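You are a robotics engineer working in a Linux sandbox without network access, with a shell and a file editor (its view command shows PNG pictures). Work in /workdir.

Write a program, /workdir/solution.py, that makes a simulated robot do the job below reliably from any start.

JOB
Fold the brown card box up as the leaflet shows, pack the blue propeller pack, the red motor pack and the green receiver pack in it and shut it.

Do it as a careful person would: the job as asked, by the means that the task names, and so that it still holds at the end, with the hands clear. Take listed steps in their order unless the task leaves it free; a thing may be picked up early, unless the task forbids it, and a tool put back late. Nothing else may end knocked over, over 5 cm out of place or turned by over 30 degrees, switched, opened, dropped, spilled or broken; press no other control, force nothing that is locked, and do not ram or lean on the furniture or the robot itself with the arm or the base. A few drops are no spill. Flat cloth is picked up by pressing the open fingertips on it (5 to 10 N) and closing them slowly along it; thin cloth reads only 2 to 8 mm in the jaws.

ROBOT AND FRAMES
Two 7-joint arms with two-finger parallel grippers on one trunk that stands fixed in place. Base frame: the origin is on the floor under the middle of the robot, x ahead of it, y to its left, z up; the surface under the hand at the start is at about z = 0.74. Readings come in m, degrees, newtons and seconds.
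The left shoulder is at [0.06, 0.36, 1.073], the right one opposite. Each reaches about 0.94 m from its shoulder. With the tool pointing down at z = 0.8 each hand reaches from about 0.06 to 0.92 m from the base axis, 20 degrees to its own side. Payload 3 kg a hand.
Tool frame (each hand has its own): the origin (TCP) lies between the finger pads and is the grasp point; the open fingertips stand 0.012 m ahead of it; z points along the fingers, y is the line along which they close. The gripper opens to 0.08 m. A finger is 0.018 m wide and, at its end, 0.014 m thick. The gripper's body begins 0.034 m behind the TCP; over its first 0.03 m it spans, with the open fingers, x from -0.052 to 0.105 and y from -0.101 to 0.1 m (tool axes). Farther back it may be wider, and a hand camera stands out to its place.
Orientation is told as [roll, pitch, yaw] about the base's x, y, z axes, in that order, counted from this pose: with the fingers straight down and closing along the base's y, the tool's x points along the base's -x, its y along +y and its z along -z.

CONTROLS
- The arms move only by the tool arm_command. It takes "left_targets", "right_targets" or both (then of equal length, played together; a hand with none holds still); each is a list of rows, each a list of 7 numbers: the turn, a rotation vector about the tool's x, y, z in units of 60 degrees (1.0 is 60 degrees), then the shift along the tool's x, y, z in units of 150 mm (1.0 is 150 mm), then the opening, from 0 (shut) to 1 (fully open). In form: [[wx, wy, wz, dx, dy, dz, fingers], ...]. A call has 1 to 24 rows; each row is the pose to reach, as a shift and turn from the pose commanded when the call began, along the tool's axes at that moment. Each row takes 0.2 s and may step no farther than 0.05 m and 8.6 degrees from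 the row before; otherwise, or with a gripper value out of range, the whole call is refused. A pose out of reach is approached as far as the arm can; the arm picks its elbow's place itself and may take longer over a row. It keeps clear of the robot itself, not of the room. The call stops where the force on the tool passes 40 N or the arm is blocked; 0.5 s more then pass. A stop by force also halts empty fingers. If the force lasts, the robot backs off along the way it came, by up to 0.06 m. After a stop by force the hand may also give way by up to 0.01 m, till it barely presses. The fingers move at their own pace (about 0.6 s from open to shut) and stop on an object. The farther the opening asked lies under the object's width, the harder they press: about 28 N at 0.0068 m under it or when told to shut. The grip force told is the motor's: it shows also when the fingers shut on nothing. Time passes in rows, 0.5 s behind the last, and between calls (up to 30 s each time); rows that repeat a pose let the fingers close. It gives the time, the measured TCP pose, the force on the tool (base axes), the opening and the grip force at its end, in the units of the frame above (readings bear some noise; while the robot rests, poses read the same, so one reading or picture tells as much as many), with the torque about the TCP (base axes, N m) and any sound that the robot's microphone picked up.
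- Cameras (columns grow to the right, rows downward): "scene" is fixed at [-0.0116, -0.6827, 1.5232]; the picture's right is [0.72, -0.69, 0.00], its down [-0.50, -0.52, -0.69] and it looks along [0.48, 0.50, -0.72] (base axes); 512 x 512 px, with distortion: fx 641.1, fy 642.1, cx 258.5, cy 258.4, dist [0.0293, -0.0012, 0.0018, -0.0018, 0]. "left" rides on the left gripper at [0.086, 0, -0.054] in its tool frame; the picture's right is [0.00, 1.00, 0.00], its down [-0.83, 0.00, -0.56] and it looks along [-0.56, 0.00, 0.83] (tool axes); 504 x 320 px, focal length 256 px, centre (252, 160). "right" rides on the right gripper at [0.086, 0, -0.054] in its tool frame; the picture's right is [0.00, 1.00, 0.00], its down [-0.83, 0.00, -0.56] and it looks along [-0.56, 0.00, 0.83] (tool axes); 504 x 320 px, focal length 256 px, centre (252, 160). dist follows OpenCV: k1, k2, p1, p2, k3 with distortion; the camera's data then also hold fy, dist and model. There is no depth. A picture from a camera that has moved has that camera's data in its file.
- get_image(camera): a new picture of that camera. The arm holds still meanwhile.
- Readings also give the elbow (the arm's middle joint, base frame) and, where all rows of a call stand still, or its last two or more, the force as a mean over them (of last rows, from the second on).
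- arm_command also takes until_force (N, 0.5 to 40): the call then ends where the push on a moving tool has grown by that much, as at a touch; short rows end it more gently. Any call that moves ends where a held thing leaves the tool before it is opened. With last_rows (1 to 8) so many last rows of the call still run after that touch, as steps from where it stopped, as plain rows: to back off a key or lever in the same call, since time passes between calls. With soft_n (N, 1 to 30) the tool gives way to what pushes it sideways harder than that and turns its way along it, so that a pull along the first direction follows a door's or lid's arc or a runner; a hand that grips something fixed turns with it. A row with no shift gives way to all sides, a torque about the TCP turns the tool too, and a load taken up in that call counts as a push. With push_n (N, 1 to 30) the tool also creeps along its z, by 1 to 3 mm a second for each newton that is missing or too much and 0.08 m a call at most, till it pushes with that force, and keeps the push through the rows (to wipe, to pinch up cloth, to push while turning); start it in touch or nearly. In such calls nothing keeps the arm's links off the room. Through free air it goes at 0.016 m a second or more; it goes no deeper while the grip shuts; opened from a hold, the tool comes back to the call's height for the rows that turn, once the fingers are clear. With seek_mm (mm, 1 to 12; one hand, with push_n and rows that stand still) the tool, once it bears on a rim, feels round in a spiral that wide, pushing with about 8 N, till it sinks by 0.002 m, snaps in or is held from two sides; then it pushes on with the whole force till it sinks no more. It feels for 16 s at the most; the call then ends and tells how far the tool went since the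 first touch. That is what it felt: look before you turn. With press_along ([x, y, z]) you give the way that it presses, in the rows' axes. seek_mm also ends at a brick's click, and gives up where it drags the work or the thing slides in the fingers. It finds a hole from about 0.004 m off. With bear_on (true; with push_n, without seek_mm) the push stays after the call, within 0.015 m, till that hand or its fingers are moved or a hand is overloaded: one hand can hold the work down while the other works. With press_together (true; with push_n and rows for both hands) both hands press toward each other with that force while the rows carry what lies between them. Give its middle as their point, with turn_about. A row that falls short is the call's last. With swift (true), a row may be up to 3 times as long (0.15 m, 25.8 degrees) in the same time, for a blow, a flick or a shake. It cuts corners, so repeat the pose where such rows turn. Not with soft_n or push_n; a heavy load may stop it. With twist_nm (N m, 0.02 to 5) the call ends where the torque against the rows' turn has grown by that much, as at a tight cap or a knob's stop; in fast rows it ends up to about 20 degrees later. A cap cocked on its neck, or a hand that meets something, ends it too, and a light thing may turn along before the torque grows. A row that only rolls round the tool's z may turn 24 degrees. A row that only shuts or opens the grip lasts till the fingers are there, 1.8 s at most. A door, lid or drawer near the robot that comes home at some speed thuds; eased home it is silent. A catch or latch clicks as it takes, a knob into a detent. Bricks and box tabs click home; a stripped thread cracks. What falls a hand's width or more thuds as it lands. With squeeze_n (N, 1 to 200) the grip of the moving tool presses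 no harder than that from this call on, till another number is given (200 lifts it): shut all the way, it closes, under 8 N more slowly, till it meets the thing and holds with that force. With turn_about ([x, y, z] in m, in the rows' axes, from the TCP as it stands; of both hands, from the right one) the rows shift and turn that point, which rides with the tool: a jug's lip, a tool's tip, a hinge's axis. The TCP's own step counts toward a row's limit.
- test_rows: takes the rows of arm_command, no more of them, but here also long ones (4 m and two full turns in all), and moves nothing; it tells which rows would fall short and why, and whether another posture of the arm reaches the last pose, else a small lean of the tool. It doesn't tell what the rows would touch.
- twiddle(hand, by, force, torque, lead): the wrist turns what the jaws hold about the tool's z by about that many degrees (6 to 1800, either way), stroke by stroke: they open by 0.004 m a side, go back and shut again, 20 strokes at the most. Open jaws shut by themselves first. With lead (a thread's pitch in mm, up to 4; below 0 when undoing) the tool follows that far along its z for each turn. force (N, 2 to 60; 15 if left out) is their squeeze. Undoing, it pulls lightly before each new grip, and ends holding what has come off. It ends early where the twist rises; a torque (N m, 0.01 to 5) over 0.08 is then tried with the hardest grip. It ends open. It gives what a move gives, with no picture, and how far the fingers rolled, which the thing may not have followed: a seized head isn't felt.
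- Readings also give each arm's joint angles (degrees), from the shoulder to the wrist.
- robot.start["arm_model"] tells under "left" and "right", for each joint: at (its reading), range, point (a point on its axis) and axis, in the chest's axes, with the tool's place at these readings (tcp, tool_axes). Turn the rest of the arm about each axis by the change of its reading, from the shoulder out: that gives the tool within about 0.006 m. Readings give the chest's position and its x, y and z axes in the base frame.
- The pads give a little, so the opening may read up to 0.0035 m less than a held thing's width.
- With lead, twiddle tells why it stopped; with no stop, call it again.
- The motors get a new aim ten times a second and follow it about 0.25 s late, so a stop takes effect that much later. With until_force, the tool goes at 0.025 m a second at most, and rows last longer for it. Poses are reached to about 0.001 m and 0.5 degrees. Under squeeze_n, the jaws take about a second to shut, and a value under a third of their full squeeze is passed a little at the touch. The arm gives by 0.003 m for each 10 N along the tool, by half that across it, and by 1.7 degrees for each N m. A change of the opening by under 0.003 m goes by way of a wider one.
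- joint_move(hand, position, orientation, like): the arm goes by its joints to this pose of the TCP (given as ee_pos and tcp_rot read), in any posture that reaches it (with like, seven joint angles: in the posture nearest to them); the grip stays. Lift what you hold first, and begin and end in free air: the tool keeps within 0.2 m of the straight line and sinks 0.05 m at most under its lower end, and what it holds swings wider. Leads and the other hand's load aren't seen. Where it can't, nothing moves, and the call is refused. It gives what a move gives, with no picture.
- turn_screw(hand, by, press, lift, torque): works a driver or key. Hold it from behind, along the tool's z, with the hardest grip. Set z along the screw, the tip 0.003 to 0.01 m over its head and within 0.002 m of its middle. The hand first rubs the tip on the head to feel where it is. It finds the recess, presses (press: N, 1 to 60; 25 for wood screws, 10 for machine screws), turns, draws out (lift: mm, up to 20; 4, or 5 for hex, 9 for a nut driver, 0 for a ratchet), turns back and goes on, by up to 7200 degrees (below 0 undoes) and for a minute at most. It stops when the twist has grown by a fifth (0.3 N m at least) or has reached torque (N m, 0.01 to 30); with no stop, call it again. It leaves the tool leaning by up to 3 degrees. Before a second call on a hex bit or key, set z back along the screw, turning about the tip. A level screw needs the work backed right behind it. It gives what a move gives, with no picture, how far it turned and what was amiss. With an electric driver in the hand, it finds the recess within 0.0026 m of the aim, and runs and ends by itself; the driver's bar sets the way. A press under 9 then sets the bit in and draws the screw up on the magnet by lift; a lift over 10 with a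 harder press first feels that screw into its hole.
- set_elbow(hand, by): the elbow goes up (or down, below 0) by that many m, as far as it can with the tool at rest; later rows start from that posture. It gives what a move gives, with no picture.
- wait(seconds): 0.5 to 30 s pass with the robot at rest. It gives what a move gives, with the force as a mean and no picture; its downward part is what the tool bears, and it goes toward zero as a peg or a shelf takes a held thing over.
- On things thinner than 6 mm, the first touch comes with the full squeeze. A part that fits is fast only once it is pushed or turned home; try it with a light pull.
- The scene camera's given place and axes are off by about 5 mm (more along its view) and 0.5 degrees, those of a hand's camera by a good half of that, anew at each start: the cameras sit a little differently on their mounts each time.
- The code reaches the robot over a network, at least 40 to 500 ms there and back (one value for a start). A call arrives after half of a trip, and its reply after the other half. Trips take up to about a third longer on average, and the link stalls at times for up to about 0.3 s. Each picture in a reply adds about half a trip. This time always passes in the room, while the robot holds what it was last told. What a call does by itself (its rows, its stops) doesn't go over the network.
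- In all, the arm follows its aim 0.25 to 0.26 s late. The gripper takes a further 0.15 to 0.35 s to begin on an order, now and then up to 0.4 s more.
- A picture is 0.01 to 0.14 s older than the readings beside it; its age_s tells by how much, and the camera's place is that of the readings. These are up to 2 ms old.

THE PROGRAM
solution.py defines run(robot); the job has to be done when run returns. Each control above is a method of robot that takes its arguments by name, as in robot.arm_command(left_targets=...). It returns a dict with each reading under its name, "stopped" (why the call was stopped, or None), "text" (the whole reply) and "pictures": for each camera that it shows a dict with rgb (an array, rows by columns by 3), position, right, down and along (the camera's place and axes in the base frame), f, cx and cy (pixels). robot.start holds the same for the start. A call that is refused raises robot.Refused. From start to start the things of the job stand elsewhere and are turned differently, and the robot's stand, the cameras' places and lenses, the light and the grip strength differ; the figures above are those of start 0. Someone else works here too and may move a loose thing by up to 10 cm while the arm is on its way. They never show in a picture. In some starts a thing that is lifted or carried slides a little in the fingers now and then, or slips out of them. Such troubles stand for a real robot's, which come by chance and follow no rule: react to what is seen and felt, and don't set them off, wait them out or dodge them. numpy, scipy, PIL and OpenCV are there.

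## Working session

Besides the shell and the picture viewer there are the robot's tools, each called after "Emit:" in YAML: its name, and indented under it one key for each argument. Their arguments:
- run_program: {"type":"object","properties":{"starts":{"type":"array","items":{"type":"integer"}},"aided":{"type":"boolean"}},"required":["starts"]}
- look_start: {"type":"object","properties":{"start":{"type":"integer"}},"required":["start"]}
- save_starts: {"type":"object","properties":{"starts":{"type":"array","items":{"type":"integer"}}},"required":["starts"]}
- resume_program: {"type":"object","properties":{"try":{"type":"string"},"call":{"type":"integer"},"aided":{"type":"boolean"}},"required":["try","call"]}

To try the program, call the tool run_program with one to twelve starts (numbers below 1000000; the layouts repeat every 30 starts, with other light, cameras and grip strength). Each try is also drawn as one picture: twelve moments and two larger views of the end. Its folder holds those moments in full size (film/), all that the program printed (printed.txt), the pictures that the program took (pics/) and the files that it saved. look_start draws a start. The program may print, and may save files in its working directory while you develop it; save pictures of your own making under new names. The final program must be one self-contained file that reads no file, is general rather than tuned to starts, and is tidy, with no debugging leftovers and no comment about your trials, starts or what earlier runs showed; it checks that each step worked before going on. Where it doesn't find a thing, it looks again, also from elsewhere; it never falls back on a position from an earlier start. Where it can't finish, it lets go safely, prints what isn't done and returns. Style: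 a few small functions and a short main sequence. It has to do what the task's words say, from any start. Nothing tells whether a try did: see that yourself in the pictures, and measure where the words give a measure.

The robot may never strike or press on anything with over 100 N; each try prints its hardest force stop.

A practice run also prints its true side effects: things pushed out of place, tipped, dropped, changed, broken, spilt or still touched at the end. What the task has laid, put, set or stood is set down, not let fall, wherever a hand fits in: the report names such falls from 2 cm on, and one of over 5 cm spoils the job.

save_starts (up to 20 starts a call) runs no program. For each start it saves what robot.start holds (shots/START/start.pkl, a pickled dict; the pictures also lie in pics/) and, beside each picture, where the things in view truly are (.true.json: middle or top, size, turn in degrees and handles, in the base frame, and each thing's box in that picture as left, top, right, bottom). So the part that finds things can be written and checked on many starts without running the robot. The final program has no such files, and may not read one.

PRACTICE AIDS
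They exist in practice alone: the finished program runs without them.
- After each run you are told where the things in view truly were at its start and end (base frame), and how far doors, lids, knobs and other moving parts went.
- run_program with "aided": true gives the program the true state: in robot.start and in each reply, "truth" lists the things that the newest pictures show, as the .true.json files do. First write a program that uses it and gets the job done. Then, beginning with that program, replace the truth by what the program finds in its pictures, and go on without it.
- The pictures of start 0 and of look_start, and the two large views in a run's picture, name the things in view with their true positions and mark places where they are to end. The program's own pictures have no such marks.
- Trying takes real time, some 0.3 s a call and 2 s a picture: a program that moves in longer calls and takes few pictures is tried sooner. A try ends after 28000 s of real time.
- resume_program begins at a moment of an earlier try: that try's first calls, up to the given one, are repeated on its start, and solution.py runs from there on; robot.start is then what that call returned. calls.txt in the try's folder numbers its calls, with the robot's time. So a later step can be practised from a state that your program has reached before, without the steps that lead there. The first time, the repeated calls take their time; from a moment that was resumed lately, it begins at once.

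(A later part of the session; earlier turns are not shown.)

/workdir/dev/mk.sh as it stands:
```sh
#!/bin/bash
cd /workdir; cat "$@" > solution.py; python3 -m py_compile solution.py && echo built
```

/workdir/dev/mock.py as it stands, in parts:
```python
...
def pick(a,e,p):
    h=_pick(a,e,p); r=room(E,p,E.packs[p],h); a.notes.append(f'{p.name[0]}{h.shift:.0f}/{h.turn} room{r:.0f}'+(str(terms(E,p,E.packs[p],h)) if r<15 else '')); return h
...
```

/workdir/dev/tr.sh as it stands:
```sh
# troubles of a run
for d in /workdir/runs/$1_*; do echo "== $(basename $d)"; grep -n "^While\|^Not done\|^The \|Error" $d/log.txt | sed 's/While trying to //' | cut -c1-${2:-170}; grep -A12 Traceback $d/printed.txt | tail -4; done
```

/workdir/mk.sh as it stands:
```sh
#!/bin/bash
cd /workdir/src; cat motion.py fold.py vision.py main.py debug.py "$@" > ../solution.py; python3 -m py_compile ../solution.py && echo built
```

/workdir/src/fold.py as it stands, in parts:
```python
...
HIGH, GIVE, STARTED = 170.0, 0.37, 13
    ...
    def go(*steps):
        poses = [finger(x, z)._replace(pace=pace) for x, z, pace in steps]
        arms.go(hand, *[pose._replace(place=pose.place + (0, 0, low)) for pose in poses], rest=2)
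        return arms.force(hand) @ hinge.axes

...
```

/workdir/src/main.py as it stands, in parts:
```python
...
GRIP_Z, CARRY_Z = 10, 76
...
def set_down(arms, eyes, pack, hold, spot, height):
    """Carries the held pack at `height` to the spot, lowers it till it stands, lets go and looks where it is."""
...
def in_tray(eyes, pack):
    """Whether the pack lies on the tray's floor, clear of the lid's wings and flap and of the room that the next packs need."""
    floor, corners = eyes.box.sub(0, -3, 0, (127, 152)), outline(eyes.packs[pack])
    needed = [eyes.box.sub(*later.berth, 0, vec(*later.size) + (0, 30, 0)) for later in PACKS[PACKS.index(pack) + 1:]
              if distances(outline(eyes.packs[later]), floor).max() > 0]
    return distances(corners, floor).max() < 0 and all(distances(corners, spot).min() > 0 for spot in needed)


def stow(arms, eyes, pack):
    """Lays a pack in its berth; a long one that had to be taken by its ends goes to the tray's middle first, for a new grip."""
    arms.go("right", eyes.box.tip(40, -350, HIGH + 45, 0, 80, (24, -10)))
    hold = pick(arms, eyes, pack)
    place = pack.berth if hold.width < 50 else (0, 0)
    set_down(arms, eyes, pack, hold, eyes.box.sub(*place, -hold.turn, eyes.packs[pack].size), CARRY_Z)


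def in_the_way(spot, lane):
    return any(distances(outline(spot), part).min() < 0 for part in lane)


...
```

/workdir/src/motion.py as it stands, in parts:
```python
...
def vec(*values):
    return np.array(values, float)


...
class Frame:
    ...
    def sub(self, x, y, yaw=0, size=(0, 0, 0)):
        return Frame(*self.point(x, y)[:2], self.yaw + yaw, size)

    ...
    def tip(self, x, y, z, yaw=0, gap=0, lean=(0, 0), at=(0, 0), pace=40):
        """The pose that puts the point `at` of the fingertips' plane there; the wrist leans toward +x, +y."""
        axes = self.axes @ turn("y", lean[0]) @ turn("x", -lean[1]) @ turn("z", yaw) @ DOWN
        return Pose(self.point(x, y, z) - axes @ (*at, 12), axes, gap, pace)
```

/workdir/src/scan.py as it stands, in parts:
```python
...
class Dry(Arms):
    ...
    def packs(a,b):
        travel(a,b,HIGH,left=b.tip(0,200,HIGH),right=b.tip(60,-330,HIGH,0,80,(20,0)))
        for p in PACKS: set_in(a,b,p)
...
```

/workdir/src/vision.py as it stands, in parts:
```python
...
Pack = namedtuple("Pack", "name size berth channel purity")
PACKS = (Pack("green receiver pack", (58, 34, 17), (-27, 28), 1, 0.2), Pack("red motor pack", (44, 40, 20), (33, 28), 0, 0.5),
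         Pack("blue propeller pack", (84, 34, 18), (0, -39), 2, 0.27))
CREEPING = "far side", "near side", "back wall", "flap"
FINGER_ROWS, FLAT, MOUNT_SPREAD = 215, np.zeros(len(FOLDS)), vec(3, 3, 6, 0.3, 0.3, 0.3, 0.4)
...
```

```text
truly, at the start (base frame, m): brown card box middle [0.471, -0.012, 0.741], turned 173.0 degrees; blue propeller pack middle [0.431, 0.246, 0.749], turned 149.0 degrees; brown card box inside top [0.471, -0.013, 0.743], turned 173.0 degrees; red motor pack middle [0.523, 0.285, 0.75], turned -91.0 degrees; green receiver pack middle [0.609, 0.233, 0.748], turned -31.0 degrees; brown card box back wall middle [0.457, -0.123, 0.741], turned to -0.0 degrees (shut 90.0, open 0.0); brown card box left side middle [0.567, -0.023, 0.741], turned to -0.0 degrees (shut 90.0, open 0.0); brown card box left back ear middle [0.554, -0.134, 0.741], turned to 0.0 degrees (shut 90.0, open 0.0); brown card box right side middle [0.374, 0.0, 0.741], turned to -0.0 degrees (shut 90.0, open 0.0); brown card box right back ear middle [0.361, -0.111, 0.741], turned to 0.0 degrees (shut 90.0, open 0.0); brown card box front wall middle [0.484, 0.1, 0.741], turned to -0.0 degrees (shut 90.0, open 0.0); brown card box left front ear middle [0.581, 0.088, 0.741], turned to -0.0 degrees (shut 90.0, open 0.0); box leaflet middle [0.749, -0.07, 0.873], turned -90.0 degrees; brown card box wall top middle [0.488, 0.129, 0.741], turned to -0.0 degrees (shut 90.0, open 0.0); brown card box lid middle [0.444, -0.229, 0.741], turned to 0.0 degrees (shut 90.0, open 0.0); brown card box right front ear middle [0.388, 0.112, 0.741], turned to -0.0 degrees (shut 90.0, open 0.0)
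truly, at the end (base frame, m): brown card box middle [0.469, -0.005, 0.741], turned 178.0 degrees; brown card box wall top middle [0.472, 0.078, 0.793], turned to 86.5 degrees (shut 90.0, open 0.0); brown card box lid flap middle [0.472, 0.07, 0.773], turned to 87.7 degrees (shut 90.0, open 0.0); brown card box front wall middle [0.472, 0.081, 0.767], turned to 89.4 degrees (shut 90.0, open 0.0); brown card box inner wall middle [0.472, 0.074, 0.768], turned to 92.7 degrees (shut 90.0, open 0.0); brown card box lid middle [0.468, -0.013, 0.793], turned to 91.9 degrees (shut 90.0, open 0.0); brown card box left lid wing middle [0.536, -0.012, 0.774], turned to 88.4 degrees (shut 90.0, open 0.0); brown card box back wall middle [0.465, -0.093, 0.767], turned to 87.5 degrees (shut 90.0, open 0.0); brown card box left side middle [0.54, -0.008, 0.767], turned to 89.2 degrees (shut 90.0, open 0.0); brown card box right lid wing middle [0.401, -0.006, 0.774], turned to 88.0 degrees (shut 90.0, open 0.0); brown card box right side middle [0.397, -0.003, 0.767], turned to 90.1 degrees (shut 90.0, open 0.0); box leaflet middle [0.749, -0.07, 0.873], turned -90.0 degrees
truly, parts that move: brown card box back wall turns from 90 (shut) to 0 (open) degrees: -0 at the start, -0.4 to 90.5 on the way, 87.5 at the end; brown card box left side turns from 90 (shut) to 0 (open) degrees: -0 at the start, -0 to 126.8 on the way, 89.2 at the end; brown card box left back ear turns from 90 (shut) to 0 (open) degrees: 0 at the start, 0 to 166.1 on the way, 89.5 at the end; brown card box right side turns from 90 (shut) to 0 (open) degrees: -0 at the start, -0.6 to 126 on the way, 90.1 at the end; brown card box right back ear turns from 90 (shut) to 0 (open) degrees: 0 at the start, 0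 to 166.8 on the way, 89.5 at the end; brown card box front wall turns from 90 (shut) to 0 (open) degrees: -0 at the start, -0.7 to 90.5 on the way, 89.4 at the end; brown card box left front ear turns from 90 (shut) to 0 (open) degrees: -0 at the start, -0.1 to 165.8 on the way, 89.6 at the end; brown card box wall top turns from 90 (shut) to 0 (open) degrees: -0 at the start, -0.1 to 97.4 on the way, 86.5 at the end

start 75: the program ran to its end; ended at 885 s after 392 calls; force stops 2, the hardest at 40 N; side effects: none; picture: runs/112_start75/film.png
truly, at the start (base frame, m): brown card box middle [0.385, -0.247, 0.741], turned 173.0 degrees; blue propeller pack middle [0.318, 0.078, 0.749], turned 40.0 degrees; brown card box inside top [0.385, -0.249, 0.743], turned 173.0 degrees; red motor pack middle [0.305, -0.019, 0.75], turned 68.0 degrees; green receiver pack middle [0.414, 0.064, 0.748], turned -136.0 degrees; brown card box left side middle [0.482, -0.258, 0.741], turned to -0.0 degrees (shut 90.0, open 0.0); box leaflet middle [0.649, -0.27, 0.873], turned -90.0 degrees; brown card box left back ear middle [0.469, -0.369, 0.741], turned to 0.0 degrees (shut 90.0, open 0.0); brown card box back wall middle [0.372, -0.359, 0.741], turned to -0.0 degrees (shut 90.0, open 0.0); brown card box left front ear middle [0.494, -0.146, 0.741], turned to -0.0 degrees (shut 90.0, open 0.0); brown card box right side middle [0.288, -0.236, 0.741], turned to -0.0 degrees (shut 90.0, open 0.0); brown card box front wall middle [0.398, -0.136, 0.741], turned to -0.0 degrees (shut 90.0, open 0.0); brown card box right back ear middle [0.276, -0.347, 0.741], turned to 0.0 degrees (shut 90.0, open 0.0); brown card box left lid wing middle [0.446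, -0.478, 0.741], turned to 0.0 degrees (shut 90.0, open 0.0); brown card box inner wall middle [0.404, -0.079, 0.741], turned to 0.0 degrees (shut 90.0, open 0.0); brown card box lid middle [0.36, -0.465, 0.741], turned to 0.0 degrees (shut 90.0, open 0.0)
truly, at the end (base frame, m): brown card box middle [0.37, 0.033, 0.741], turned 178.0 degrees; brown card box wall top middle [0.373, 0.117, 0.792], turned to 94.8 degrees (shut 90.0, open 0.0); brown card box lid flap middle [0.373, 0.108, 0.773], turned to 87.6 degrees (shut 90.0, open 0.0); brown card box front wall middle [0.373, 0.12, 0.767], turned to 89.5 degrees (shut 90.0, open 0.0); brown card box inner wall middle [0.373, 0.113, 0.767], turned to 84.4 degrees (shut 90.0, open 0.0); brown card box lid middle [0.37, 0.026, 0.793], turned to 91.9 degrees (shut 90.0, open 0.0); brown card box left lid wing middle [0.437, 0.027, 0.774], turned to 89.1 degrees (shut 90.0, open 0.0); brown card box back wall middle [0.367, -0.054, 0.767], turned to 87.5 degrees (shut 90.0, open 0.0); brown card box left side middle [0.442, 0.031, 0.767], turned to 89.7 degrees (shut 90.0, open 0.0); brown card box right lid wing middle [0.303, 0.032, 0.774], turned to 89.1 degrees (shut 90.0, open 0.0); brown card box right side middle [0.299, 0.036, 0.767], turned to 89.7 degrees (shut 90.0, open 0.0); box leaflet middle [0.649, -0.27, 0.873], turned -90.0 degrees; light switch middle [0.736, 0.11, 1.15], turned to 9.0 degrees (shut -9.0, open 9.0)
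truly, parts that move: brown card box left side turns from 90 (shut) to 0 (open) degrees: -0 at the start, -0 to 127.8 on the way, 89.7 at the end; brown card box left back ear turns from 90 (shut) to 0 (open) degrees: 0 at the start, 0 to 166.5 on the way, 89.4 at the end; brown card box back wall turns from 90 (shut) to 0 (open) degrees: -0 at the start, -0.6 to 90.5 on the way, 87.5 at the end; brown card box left front ear turns from 90 (shut) to 0 (open) degrees: -0 at the start, -0 to 165.8 on the way, 89.6 at the end; brown card box right side turns from 90 (shut) to 0 (open) degrees: -0 at the start, -0 to 127.5 on the way, 89.7 at the end; brown card box front wall turns from 90 (shut) to 0 (open) degrees: -0 at the start, -0.4 to 90.3 on the way, 89.5 at the end; brown card box right back ear turns from 90 (shut) to 0 (open) degrees: 0 at the start, 0 to 167.4 on the way, 89.4 at the end; brown card box left lid wing turns from 90 (shut) to 0 (open) degrees: 0 at the start, 0 to 172 on the way, 89.1 at the end

start 78: the program ran to its end; ended at 783 s after 358 calls; force stops 1, the hardest at 40 N; side effects: none; picture: runs/112_start78/film.png
truly, at the start (base frame, m): brown card box middle [0.354, -0.115, 0.741], turned -173.0 degrees; blue propeller pack middle [0.585, 0.131, 0.749], turned -56.0 degrees; brown card box inside top [0.354, -0.117, 0.743], turned -173.0 degrees; red motor pack middle [0.324, 0.141, 0.75], turned -162.0 degrees; green receiver pack middle [0.423, 0.177, 0.748], turned 54.0 degrees; box leaflet middle [0.649, -0.17, 0.873], turned -90.0 degrees; brown card box left side middle [0.45, -0.103, 0.741], turned to -0.0 degrees (shut 90.0, open 0.0); brown card box left front ear middle [0.436, 0.008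, 0.741], turned to -0.0 degrees (shut 90.0, open 0.0); brown card box left back ear middle [0.464, -0.214, 0.741], turned to 0.0 degrees (shut 90.0, open 0.0); brown card box front wall middle [0.34, -0.004, 0.741], turned to -0.0 degrees (shut 90.0, open 0.0); brown card box back wall middle [0.368, -0.227, 0.741], turned to -0.0 degrees (shut 90.0, open 0.0); brown card box wall top middle [0.336, 0.025, 0.741], turned to -0.0 degrees (shut 90.0, open 0.0); brown card box inner wall middle [0.332, 0.053, 0.741], turned to 0.0 degrees (shut 90.0, open 0.0); brown card box right side middle [0.258, -0.128, 0.741], turned to -0.0 degrees (shut 90.0, open 0.0); brown card box left lid wing middle [0.468, -0.325, 0.741], turned to 0.0 degrees (shut 90.0, open 0.0); brown card box right front ear middle [0.243, -0.016, 0.741], turned to -0.0 degrees (shut 90.0, open 0.0)
truly, at the end (base frame, m): brown card box middle [0.371, 0.033, 0.741], turned 177.0 degrees; brown card box wall top middle [0.375, 0.117, 0.793], turned to 85.6 degrees (shut 90.0, open 0.0); brown card box lid flap middle [0.375, 0.109, 0.772], turned to 87.2 degrees (shut 90.0, open 0.0); brown card box inner wall middle [0.375, 0.113, 0.768], turned to 93.6 degrees (shut 90.0, open 0.0); brown card box front wall middle [0.375, 0.12, 0.767], turned to 89.5 degrees (shut 90.0, open 0.0); brown card box lid middle [0.371, 0.026, 0.792], turned to 92.5 degrees (shut 90.0, open 0.0); brown card box left lid wing middle [0.439, 0.027, 0.773], turned to 88.3 degrees (shut 90.0, open 0.0); brown card box left side middle [0.443, 0.03, 0.767], turned to 89.3 degrees (shut 90.0, open 0.0); brown card box back wall middle [0.367, -0.054, 0.767], turned to 87.5 degrees (shut 90.0, open 0.0); brown card box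 right lid wing middle [0.304, 0.033, 0.773], turned to 88.3 degrees (shut 90.0, open 0.0); brown card box right side middle [0.3, 0.037, 0.767], turned to 89.3 degrees (shut 90.0, open 0.0); box leaflet middle [0.649, -0.17, 0.873], turned -90.0 degrees
truly, parts that move: brown card box left side turns from 90 (shut) to 0 (open) degrees: -0 at the start, -0 to 124.3 on the way, 89.3 at the end; brown card box left front ear turns from 90 (shut) to 0 (open) degrees: -0 at the start, -0 to 166.4 on the way, 89.6 at the end; brown card box left back ear turns from 90 (shut) to 0 (open) degrees: 0 at the start, 0 to 165.9 on the way, 89.5 at the end; brown card box front wall turns from 90 (shut) to 0 (open) degrees: -0 at the start, -0.5 to 90.5 on the way, 89.5 at the end; brown card box back wall turns from 90 (shut) to 0 (open) degrees: -0 at the start, -0.8 to 90.5 on the way, 87.5 at the end; brown card box wall top turns from 90 (shut) to 0 (open) degrees: -0 at the start, -0.1 to 97.5 on the way, 85.6 at the end; brown card box inner wall turns from 90 (shut) to 0 (open) degrees: 0 at the start, 0 to 109.2 on the way, 93.6 at the end; brown card box right side turns from 90 (shut) to 0 (open) degrees: -0 at the start, -0 to 125.4 on the way, 89.3 at the end
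```

```bash
cd /workdir && bash dev/tr.sh 112 170; grep -c "leant on" runs/112_*/log.txt | tr '\n' ' '; tail -qn1 runs/112_*/log.txt | sort | uniq -c
```

```text
== 112_start60
309:The box is folded, packed and shut.
== 112_start62
310:The box is folded, packed and shut.
== 112_start68
321:The box is folded, packed and shut.
== 112_start71
300:The box is folded, packed and shut.
== 112_start75
362:The box is folded, packed and shut.
== 112_start77
317:The box is folded, packed and shut.
== 112_start78
292:pack the blue propeller pack: the blue propeller pack is not in the fingers
331:The box is folded, packed and shut.
== 112_start80
303:The box is folded, packed and shut.
== 112_start81
324:The box is folded, packed and shut.
== 112_start82
301:The box is folded, packed and shut.
== 112_start85
316:The box is folded, packed and shut.
== 112_start88
307:The box is folded, packed and shut.
runs/112_start60/log.txt:0 runs/112_start62/log.txt:0 runs/112_start68/log.txt:0 runs/112_start71/log.txt:0 runs/112_start75/log.txt:0 runs/112_start77/log.txt:0 runs/112_start78/log.txt:0 runs/112_start80/log.txt:0 runs/112_start81/log.txt:0 runs/112_start82/log.txt:0 runs/112_start85/log.txt:0 runs/112_start88/log.txt:0      12 The box is folded, packed and shut.
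```

```bash
cd /workdir && grep -H "limit at" runs/112_*/log.txt runs/109_*/log.txt | sed 's/runs\///; s/\/log.txt//' | sed -E "s/\['stopped in (row [0-9]+ \([a-z]+)[^0-9]*([0-9]+ N).*/\1 \2/" | cut -c1-210
```

```text
112_start60:[155] roll_front:402 L[ 0.8 80.1 15.5] g18.1/12 F[0 2 1] R[  2.2 -85.4  47.6] g29.0/0 F[-2 -1  5] b[2 1 2]0 t1 ns=88 FW=89 fs=88 bw=1 wt=80 iw=88 row 9 (right 40 N
112_start62:[239] raise_back:480 R[  27.8 -310.5   64.9] g42.1/0 F[-2 -2  2] b[0 0 0]0 fs=89 FW=90 ns=90 wt=84 iw=95 fw=89 l=2 nw=88 row 4 (left 40 N
112_start71:[141] roll_front:402 L[ 0.3 79.2 15.8] g21.1/13 F[1 2 1] R[  0.1 -84.5  48.2] g27.9/0 F[ 0 -1  3] b[0 2 2]-0 t1 bw=1 fs=89 ns=89 FW=89 wt=87 iw=76 row 8 (right 40 N
112_start75:[203] roll_front:402 L[-0.3 81.8 16.6] g12.4/9 F[ 1  2 -1] R[  0.3 -83.4  48.8] g27.6/0 F[0 0 3] b[0 0 0]-0 t1 fs=88 ns=89 FW=90 iw=105 wt=70 row 10 (right 40 N
112_start75:[311] raise_back:480 R[  30.5 -307.4   73.6] g41.7/0 F[0 0 1] b[-1  1  0]0 fs=89 ns=90 FW=89 fw=90 iw=88 wt=91 nw=90 row 7 (left 40 N
112_start77:[183] lift_edge:284 lF[-4  0 28] R[ 126.4 -256.5    0.4] g13.8/0 F[-5  1  9] b[ 1 -1 -1]0 ns=89 fs=89 iw=99 row 4 (right 40 N
112_start78:[141] lift_edge:279 L[  0.2 209.    0.7] g0.2/21 F[-9  4 31] rF[ 0  0 33] b[-1 -1 -1]0 fs=62 ns=62 row 8 (left 40 N
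112_start80:[65] travel:215 L[-139.9   19.9   13. ] g0.0/17 F[1 0 0] R[ 35.9 -24.9   6.9] g79.7/0 F[-1  1  3] b[ 0 -1  0]-1 fs=18 ns=25 row 2 (right 40 N
112_start85:[162] roll_front:402 L[-0.3 82.  16.9] g14.1/16 F[-1  1  1] R[  2.3 -85.9  48.1] g27.0/0 F[ 0 -1  0] b[1 2 2]0 t2 bw=2 fs=88 iw=100 ns=88 wt=72 FW=89 row 10 (right 40 N
112_start88:[147] roll_front:402 L[ 0.2 84.2 19.2] g9.6/15 F[ 0  0 -1] R[  1.  -84.7  48.2] g28.7/0 F[ 1 -1  4] b[1 2 2]-0 t2 fs=90 bw=2 FW=90 wt=76 ns=88 iw=104 row 13 (right 40 N
109_start33:[149] lift_edge:284 L[  0.4 203.5   0.7] g0.2/0 F[ 0  0 -1] rF[-1  1  2] b[-1 -1  0]-0 fs=63 ns=63 row 3 (left 40 N
109_start35:[152] lock_front:410 L[ 1.6 81.8 17.2] g9.0/45 F[0 0 0] b[ 3 -1  0]0 fs=91 FW=90 ns=90 wt=68 iw=112 row 4 (left 44 N
109_start35:[154] lock_front:410 L[ 1.8 81.4 17.1] g9.0/45 F[-5  8 40] R[ -0.  -84.2  70.3] g27.6/0 F[0 0 0] b[ 4 -2  0]0 fs=91 FW=90 ns=90 wt=69 iw=111 row 9 (left 41 N
109_start35:[156] lock_front:410 L[ 2.3 81.1 17.4] g9.0/45 F[ 0 -2  0] R[  0.3 -84.6  70.4] g27.6/0 F[1 0 0] b[ 4 -2  0]0 fs=90 FW=90 ns=89 wt=70 iw=110 row 8 (left 41 N
109_start35:While trying to lock the front wall: a move was stopped: stopped in row 8 (left hand): the force on the tool passed its limit at 41 N (the readings are from after the stop); the commanded pose is no
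109_start35:[167] roll_front:394 L[ 3.1 70.1 51.6] g36.3/1 F[-1  1  3] rF[1 0 4] b[ 3 -6  0]-1 fs=91 fbe=99 FW=47 ns=91 wt=62 nbe=99 iw=60 row 9 (left 51 N
109_start35:While trying to lock the front wall: a move was stopped: stopped in row 9 (left hand): the force on the tool passed its limit at 51 N (the readings are from after the stop); the commanded pose is no
109_start36:[152] lift_edge:284 L[ -0.1 208.3   0.8] g14.0/1 F[-5  4 16] rF[-4 -4 29] b[0 1 0]-0 fs=63 ns=62 row 5 (left 40 N
109_start36:[268] raise_back:472 R[  29.8 -304.5   74. ] g37.5/0 F[0 0 0] b[0 1 0]0 fs=89 iw=90 fw=89 wt=90 FW=90 ns=91 nw=88 row 8 (left 40 N
109_start37:[174] roll_front:395 L[-1.  79.6 14.8] g17.3/3 F[1 2 0] R[  1.  -84.4  48. ] g27.8/0 F[-1  1  5] b[0 0 0]0 fs=88 ns=88 iw=92 wt=77 FW=89 row 9 (right 40 N
109_start40:[54] lift_edge:279 lF[-4  3 31] R[137.2 -19.9   0.7] g0.5/0 F[-5 -1 13] b[ 0  0 -1]-0  row 8 (right 40 N
109_start40:[92] travel:215 L[-139.8   19.6   16.1] g0.2/19 F[-1  1  1] R[ 34.4 -22.3   7.1] g80.3/0 F[0 2 0] b[ 0  0 -1]-1 fs=21 ns=24 row 2 (right 40 N
109_start40:[180] roll_front:395 L[ 0.3 78.6 14.1] g19.3/14 F[0 3 1] R[  0.4 -84.5  48.5] g28.9/0 F[ 0 -1  4] b[1 0 0]0 fs=89 FW=89 wt=82 iw=83 ns=89 row 8 (right 40 N
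109_start49:[146] lock_front:410 L[ 1.  81.   9.8] g14.7/5 F[-1 -1  1] b[ 2  0 -1]0 fs=88 ns=88 iw=102 wt=72 FW=89 row 3 (left 40 N
109_start57:[55] shove_blank:265 R[  -0.2 -334.9    1. ] g59.8/0 F[0 0 1] b[ 1 19  0]0  row 3 (right 40 N
109_start57:[196] roll_front:395 L[-0.  84.3 19.8] g9.1/27 F[0 3 1] R[  1.3 -84.2  48.2] g29.0/0 F[ 0 -1 10] b[1 1 1]0 t1 iw=109 wt=72 FW=90 bw=1 ns=89 fs=89 row 14 (right 40 N
```

View /workdir/runs/112_start82/film.png

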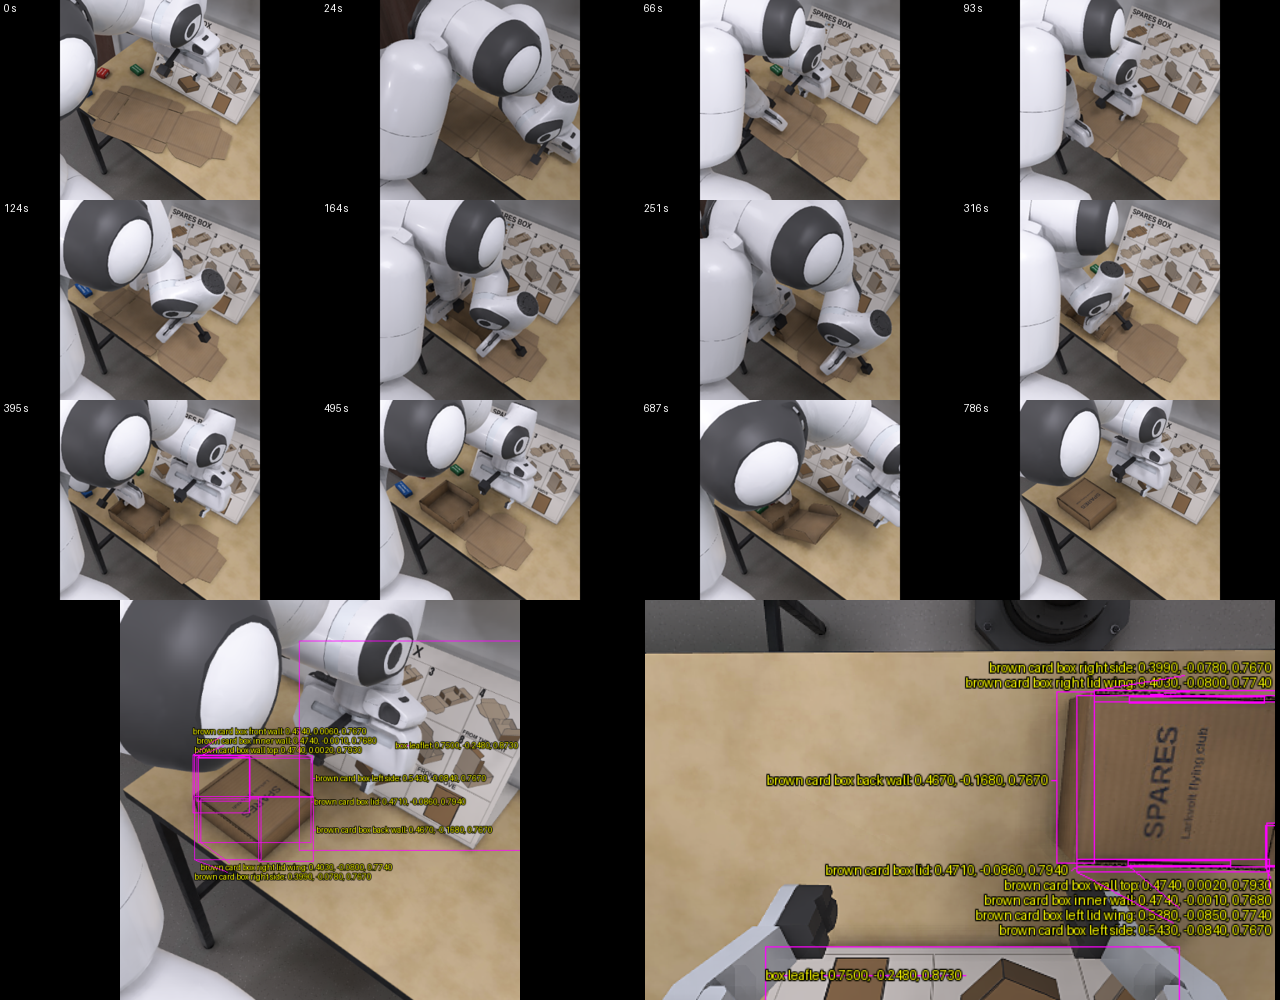

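```bash
cd /workdir && cp -r src old/src_112 && cat dev/mock.py | head -90
```

```text
"""kinematic dry run of the whole job: python3 dev/mock.py [layouts]"""
import sys,json,glob,pickle,os
sys.path[:0]=['/workdir/dev']
from kin import *
from multiprocessing import Pool
src=''.join(open('/workdir/src/'+f).read() for f in('motion.py','fold.py','vision.py','main.py')); exec(compile(src,'sol','exec'))
NAMES=['far side','near side','far front ear','near front ear','far back ear','near back ear','front wall','wall top','inner wall','back wall','lid','far wing','near wing','flap']
def layout(s):
    T={}
    for f in glob.glob(f'/workdir/shots/{s}/pics/*.true.json'):
        t=json.load(open(f)); t=t.get('things',t) if isinstance(t,dict) else t
        for x in t: T[x['name'].replace('brown card box ','')]=x
    return T
class Any:
    def __matmul__(s,o): return np.array([26.,26,26])
    def __getitem__(s,o): return 28. if sys._getframe(1).f_code.co_name!='shove_blank' else 0.
    def __sub__(s,o): return np.zeros(3)
def holds_it(*a): return True
KIN='-k' in sys.argv
class Mock(Arms):
    clicks=property(lambda s:2,lambda s,v:None)
    def __init__(s,n):
        st=pickle.load(open(f'/workdir/shots/{n}/start.pkl','rb')); s.reading=st; s.truth=layout(n); s.robot=s
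        s.aim={h:Arms.pose(s,h) for h in HANDS}; s.q={h:np.array(st[h+'_joint angles']) for h in HANDS}; s.log={}; s.rows=0; s.calls=0
        s.S={h:spheres(h,s.q[h]) for h in HANDS}; s.notes=[]
        s.leaf=vec(*s.truth['box leaflet']['centre']); s.foot=1000*s.leaf[0]-96.5
    def pose(s,h): return s.aim[h]
    def force(s,h): return Any()
    def unwind(s,h): pass
    def grip(s,h,g,q=200): s.go(h,s.shifted(h,gap=g),rest=1); return 5.5
    def move(s,rest=0,**kw):
        fr=sys._getframe(1); names=[]
        while fr:
            if fr.f_code.co_filename=='sol' and fr.f_code.co_name not in('go','both','work','<lambda>','move'): names.append(fr.f_code.co_name)
            fr=fr.f_back
        tag='/'.join(names[::-1][:2])
        P=s.between({h:p for h,p in kw.items() if h in HANDS}); n=max(map(len,P.values())); s.rows+=n+rest; s.calls+=(n+rest+23)//24
        last={h:s.aim[h] for h in P}
        for i in range(n*KIN):
            cur={h:p[min(i,len(p)-1)] for h,p in P.items()}
            if i<n-1 and all(np.linalg.norm(cur[h].place-last[h].place)<35 and np.abs(cur[h].axes-last[h].axes).max()<0.2 for h in P): continue
            last=cur; m=s.log.setdefault(tag,{})
            def note(k,v,w=''):
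                if v<m.get(k,(1e9,))[0]: m[k]=(round(v),w)
            for h,p in cur.items():
                s.q[h],e=ik(h,p.place/1000,p.axes,s.q[h],it=25); s.S[h]=spheres(h,s.q[h],p.gap/80)
                lo,hi=np.array(M[h]['range']).T; mg=np.minimum(s.q[h]-lo,hi-s.q[h]); mg[3]=min(mg[3],(s.q[h][3]-25)/2)
                note('joint',mg.min() if e<0.002 else -1000*e,f'{h[0]}{mg.argmin()+1}{p.place.round()}')
                C=np.array([x[1] for x in s.S[h]]); r=np.array([x[2] for x in s.S[h]])
                d=np.maximum((s.foot/1000-C[:,0])*0.866+(C[:,2]-0.74)*0.5,np.maximum(np.abs(C[:,1]-s.leaf[1])-0.21,C[:,2]-1.005))-r
                note('leaf',1000*d.min(),h[0]+s.S[h][d.argmin()][0])
                d=np.maximum(np.maximum(s.leaf[0]-0.04-C[:,0],C[:,1]-s.leaf[1]-0.31),np.abs(C[:,2]-1.24)-0.05)-r; note('shelf',1000*d.min(),h[0]+s.S[h][d.argmin()][0])
                pz=min((p.place+p.axes@v)[2]-740 for v in((105,20,-38),(105,-20,-38),(30,101,-34),(-30,101,-34),(30,-101,-34),(-30,-101,-34))); note('table',pz,h[0])
            c=clear(s.S['left'],s.S['right']); note('arms',c[0],c[1]+'-'+c[2])
        s.aim.update({h:p[-1] for h,p in P.items()})
class Eyes:
    def __init__(s,a):
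        s.arms=a
        s.a=a; s.hindered=Counter(); T=a.truth; t=T['brown card box']; s.fold=dict.fromkeys(NAMES,0.); s.set(Frame(*1000*vec(*t['centre'][:2]),t['yaw']%360-180))
        s.leaflet=Frame(a.foot,1000*a.leaf[1],0); s.packs={p:Frame(*1000*vec(*T[p.name]['centre'][:2]),T[p.name]['yaw'],p.size) for p in PACKS}
    def set(s,b): s.box=b; b.fold=s.fold
    def find_things(s,v): return True
    def views(s): return []
    def folded(s,e): return e
    def believe(s,e): s.fold.update(e)
    def see_box(s,expect,c=0): s.fold.update(expect); return True
    def see_pack(s,p): return True
def wrap(name,after):
    f=globals()[name]
    def g(*a): r=f(*a); after(*a); return r
    globals()[name]=g
E=None
_hs=hold_sides
def hold_sides(*a):
    try: _hs(*a)
    except Trouble: pass
wrap('square_blank',lambda a,b,g:(E.set(g),a.notes.append(f'square{g.origin[:2].round()}')))
wrap('slide',lambda a,b,g:(E.set(g),a.notes.append(f'slide{g.origin[:2].round()}')))
wrap('shove_blank',lambda a,b,w:(E.set(b.sub(0,w)),a.notes.append(f'shove{w:.0f}')))
_pick=pick
def pick(a,e,p):
    h=_pick(a,e,p); r=room(E,p,E.packs[p],h); a.notes.append(f'{p.name[0]}{h.shift:.0f}/{h.turn} room{r:.0f}'+(str(terms(E,p,E.packs[p],h)) if r<15 else '')); return h
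def terms(eyes,pack,spot,hold):
    hand=hand_at(spot,hold); pose=hand.tip(0,0,GRIP_Z); x,y,z=eyes.leaflet.local(pose.place+GRIPPER@pose.axes.T).T
    taken=np.vstack([outline(hand),outline(spot)]); walls=distances(outline(hand),eyes.box.sub(0,0,0,(2*SIDE_X,2*WALL_Y)))
    T=dict(leaf=np.maximum(0.5*z-0.866*x,np.abs(y)-LEAFLET/2).min(),back=TABLE_BACK-x.max(),sh=np.linalg.norm(pose.place[:2]-SHOULDER['left'])-295,walls=max(8+walls.min(),4-walls.max()),**{o.name[0]:10+distances(taken,at).min() for o,at in eyes.packs.items() if o!=pack})
    return {k:round(v) for k,v in T.items() if v<15}
wrap('set_down',lambda a,e,p,h,s,z:(a.notes.append(('' if np.linalg.norm(s.origin-E.box.origin)<80 else f'->{E.leaflet.local(s.origin)[:2].round()}{s.yaw} room{room(E,p,s,h):.0f}')),E.packs.update({p:s})))
def one(n):
    global E
```

```bash
cd /workdir && python3 - <<'E'
p='src/vision.py'
s=open(p).read()
old=s[s.index('PACKS = ('):s.index('CREEPING =')]
s=s.replace(old,'''PACKS = (Pack("blue propeller pack", (84, 34, 18), (0, -39), 2, 0.27), Pack("red motor pack", (44, 40, 20), (33, 28), 0, 0.5),
         Pack("green receiver pack", (58, 34, 17), (-27, 28), 1, 0.2))
''')
open(p,'w').write(s)
p='src/main.py'
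s=open(p).read()
s=s.replace('''0, vec(*later.size) + (0, 30, 0)) for later''','''0, later.size[0] + vec(0, 28)) for later''')
old=s[s.index('def stow('):s.index('def in_the_way')]
s=s.replace(old,'''def stow(arms, eyes, pack):
    """Lays a pack in its berth, turned so that the fingers open along the tray."""
    arms.go("right", eyes.box.tip(40, -350, HIGH + 45, 0, 80, (24, -10)))
    hold = pick(arms, eyes, pack)
    set_down(arms, eyes, pack, hold, eyes.box.sub(*pack.berth, -hold.turn, eyes.packs[pack].size), CARRY_Z)


''')
open(p,'w').write(s)
E
./mk.sh && python3 dev/mock.py 2>&1 | cut -c1-260 | head -70; grep -n "G\[\|PACKS" src/debug.py
```

```text
built
0 2214 square[ 414. -162.] slide[414. -91.] b0/0 room36  r0/180 room104  g0/0 room19 
1 2393 b-21/0 room11{'g': 11} ->[-50. 320.]-90 room18 g0/0 room33 ->[-110.  340.]0 room24 square[ 414. -218.] shove68 slide[414. -91.] b21/0 room17  r0/180 room60  g0/0 room92 
2 2187 square[414. -37.] b0/180 room44  r0/0 room85  g0/90 room15 
3 2297 r0/0 room60 ->[ 50. 280.]-90 room18 square[ 464. -171.] slide[ 464. -100.] b0/0 room95  r0/0 room18  g0/180 room70 
4 2198 square[ 464. -180.] slide[ 464. -100.] b0/0 room57  r0/90 room30  g0/180 room38 
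5 2186 square[ 414. -140.] slide[414. -91.] b0/0 room78  r0/0 room36  g0/0 room68 
6 2254 b0/180 room48 ->[-30. 340.]-270 room18 square[464. -30.] b0/180 room18  r0/180 room77  g0/90 room29 
7 2402 r0/0 room44 ->[ 50. 280.]-90 room18 b0/0 room89 ->[-20. 280.]-90 room11 square[ 358. -147.] shove57 slide[358.  15.] b0/0 room11{'g': 11}  r0/0 room18  g0/180 room31 
8 2167 square[ 414. -104.] b0/180 room36  r0/90 room30  g0/180 room86 
9 2278 r0/180 room84 ->[ 50. 280.]-270 room18 square[ 464. -188.] slide[ 464. -100.] b0/180 room21  r0/180 room18  g0/0 room65 
10 2335 b0/0 room102 ->[-50. 320.]-90 room22 square[ 350. -208.] shove118 slide[350.  15.] b0/0 room22  r0/90 room27  g0/0 room32 
11 2158 square[464. -24.] b0/180 room36  r0/0 room40  g0/0 room66 
12 2417 g0/0 room44 ->[-10. 280.]-90 room33 r0/0 room107 ->[-50. 360.]-90 room19 square[ 364. -151.] shove61 slide[364.  15.] b0/0 room21  r0/0 room38  g0/0 room40 
13 2409 r0/0 room29 ->[ 50. 290.]-90 room19 b0/180 room81 ->[-20. 340.]-270 room18 square[ 364. -158.] shove68 slide[364.  15.] b0/180 room18  r0/0 room19  g0/180 room33 
14 2231 square[ 464. -212.] shove32 slide[ 464. -100.] b0/0 room46  r0/0 room60  g0/180 room25 
15 2521 g0/0 room26 ->[ 50. 280.]-90 room18 b0/0 room38 ->[  0. 340.]-90 room26 r0/180 room118 ->[ 50. 360.]-180 room18 square[ 364. -247.] shove157 slide[364.  15.] b21/0 room11{'g': 11}  r0/90 room33  g0/0 room18 
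16 2405 g0/0 room28 ->[ 50. 350.]-90 room28 b0/0 room70 ->[-20. 310.]-90 room18 square[ 366. -127.] shove37 slide[366.  15.] b0/0 room18  r11/180 room12{'leaf': 12}  g0/0 room33 
17 2197 square[ 464. -154.] slide[ 464. -100.] b0/0 room47  r0/0 room21  g0/0 room101 
18 2314 r0/180 room47 ->[-30. 360.]-270 room20 square[ 364. -115.] shove25 slide[364.  15.] b0/0 room22  r0/180 room28  g0/0 room53 
19 2196 square[ 514. -137.] slide[514. -70.] b0/0 room65  r0/-90 room47  g0/180 room81 
20 2167 square[464. -66.] b0/0 room36  r0/0 room67  g0/180 room35 
21 2193 square[ 514. -112.] slide[514. -70.] b0/180 room42  r0/0 room101  g0/90 room20 
22 2200 square[ 466. -156.] slide[466. -99.] b0/180 room61  r0/0 room81  g0/180 room19 
23 2187 square[364. -81.] slide[364.  15.] b-21/180 room16  r0/90 room33  g0/180 room60 
24 2373 r0/0 room28 ->[ 50. 280.]-90 room18 b0/180 room110 ->[  0. 340.]-270 room23 square[ 464. -171.] slide[ 464. -100.] b0/180 room23  r0/0 room18  g0/0 room98 
25 2283 b0/0 room65 ->[-50. 340.]-90 room18 square[ 464. -179.] slide[ 464. -100.] b0/0 room18  r0/0 room26  g0/0 room126 
26 2244 square[ 414. -206.] shove56 slide[414. -91.] b0/0 room38  r0/-90 room33  g0/0 room85 
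27 2407 r0/180 room87 ->[ 50. 350.]-270 room33 b0/0 room143 ->[-30. 340.]-90 room18 square[ 414. -251.] shove101 slide[414. -91.] b0/0 room18  r0/180 room33  g0/90 room28 
28 2189 square[ 466. -166.] slide[466. -98.] b0/0 room31  r0/180 room50  g0/180 room47 
29 2484 g0/0 room60 ->[ 50. 280.]-90 room18 r0/90 room24 ->[ 50. 340.]-180 room21 b0/0 room130 ->[-20. 280.]-90 room23 square[ 416. -207.] shove56 slide[416. -91.] b0/0 room23  r0/90 room21  g0/0 room18 
73:    eyes.believe(np.array(shape)); eyes.mounts=np.array(mounts); eyes.leaflet=Frame(*leaf,0); eyes.packs={p:Frame(*packs[p.name]) for p in PACKS}
```

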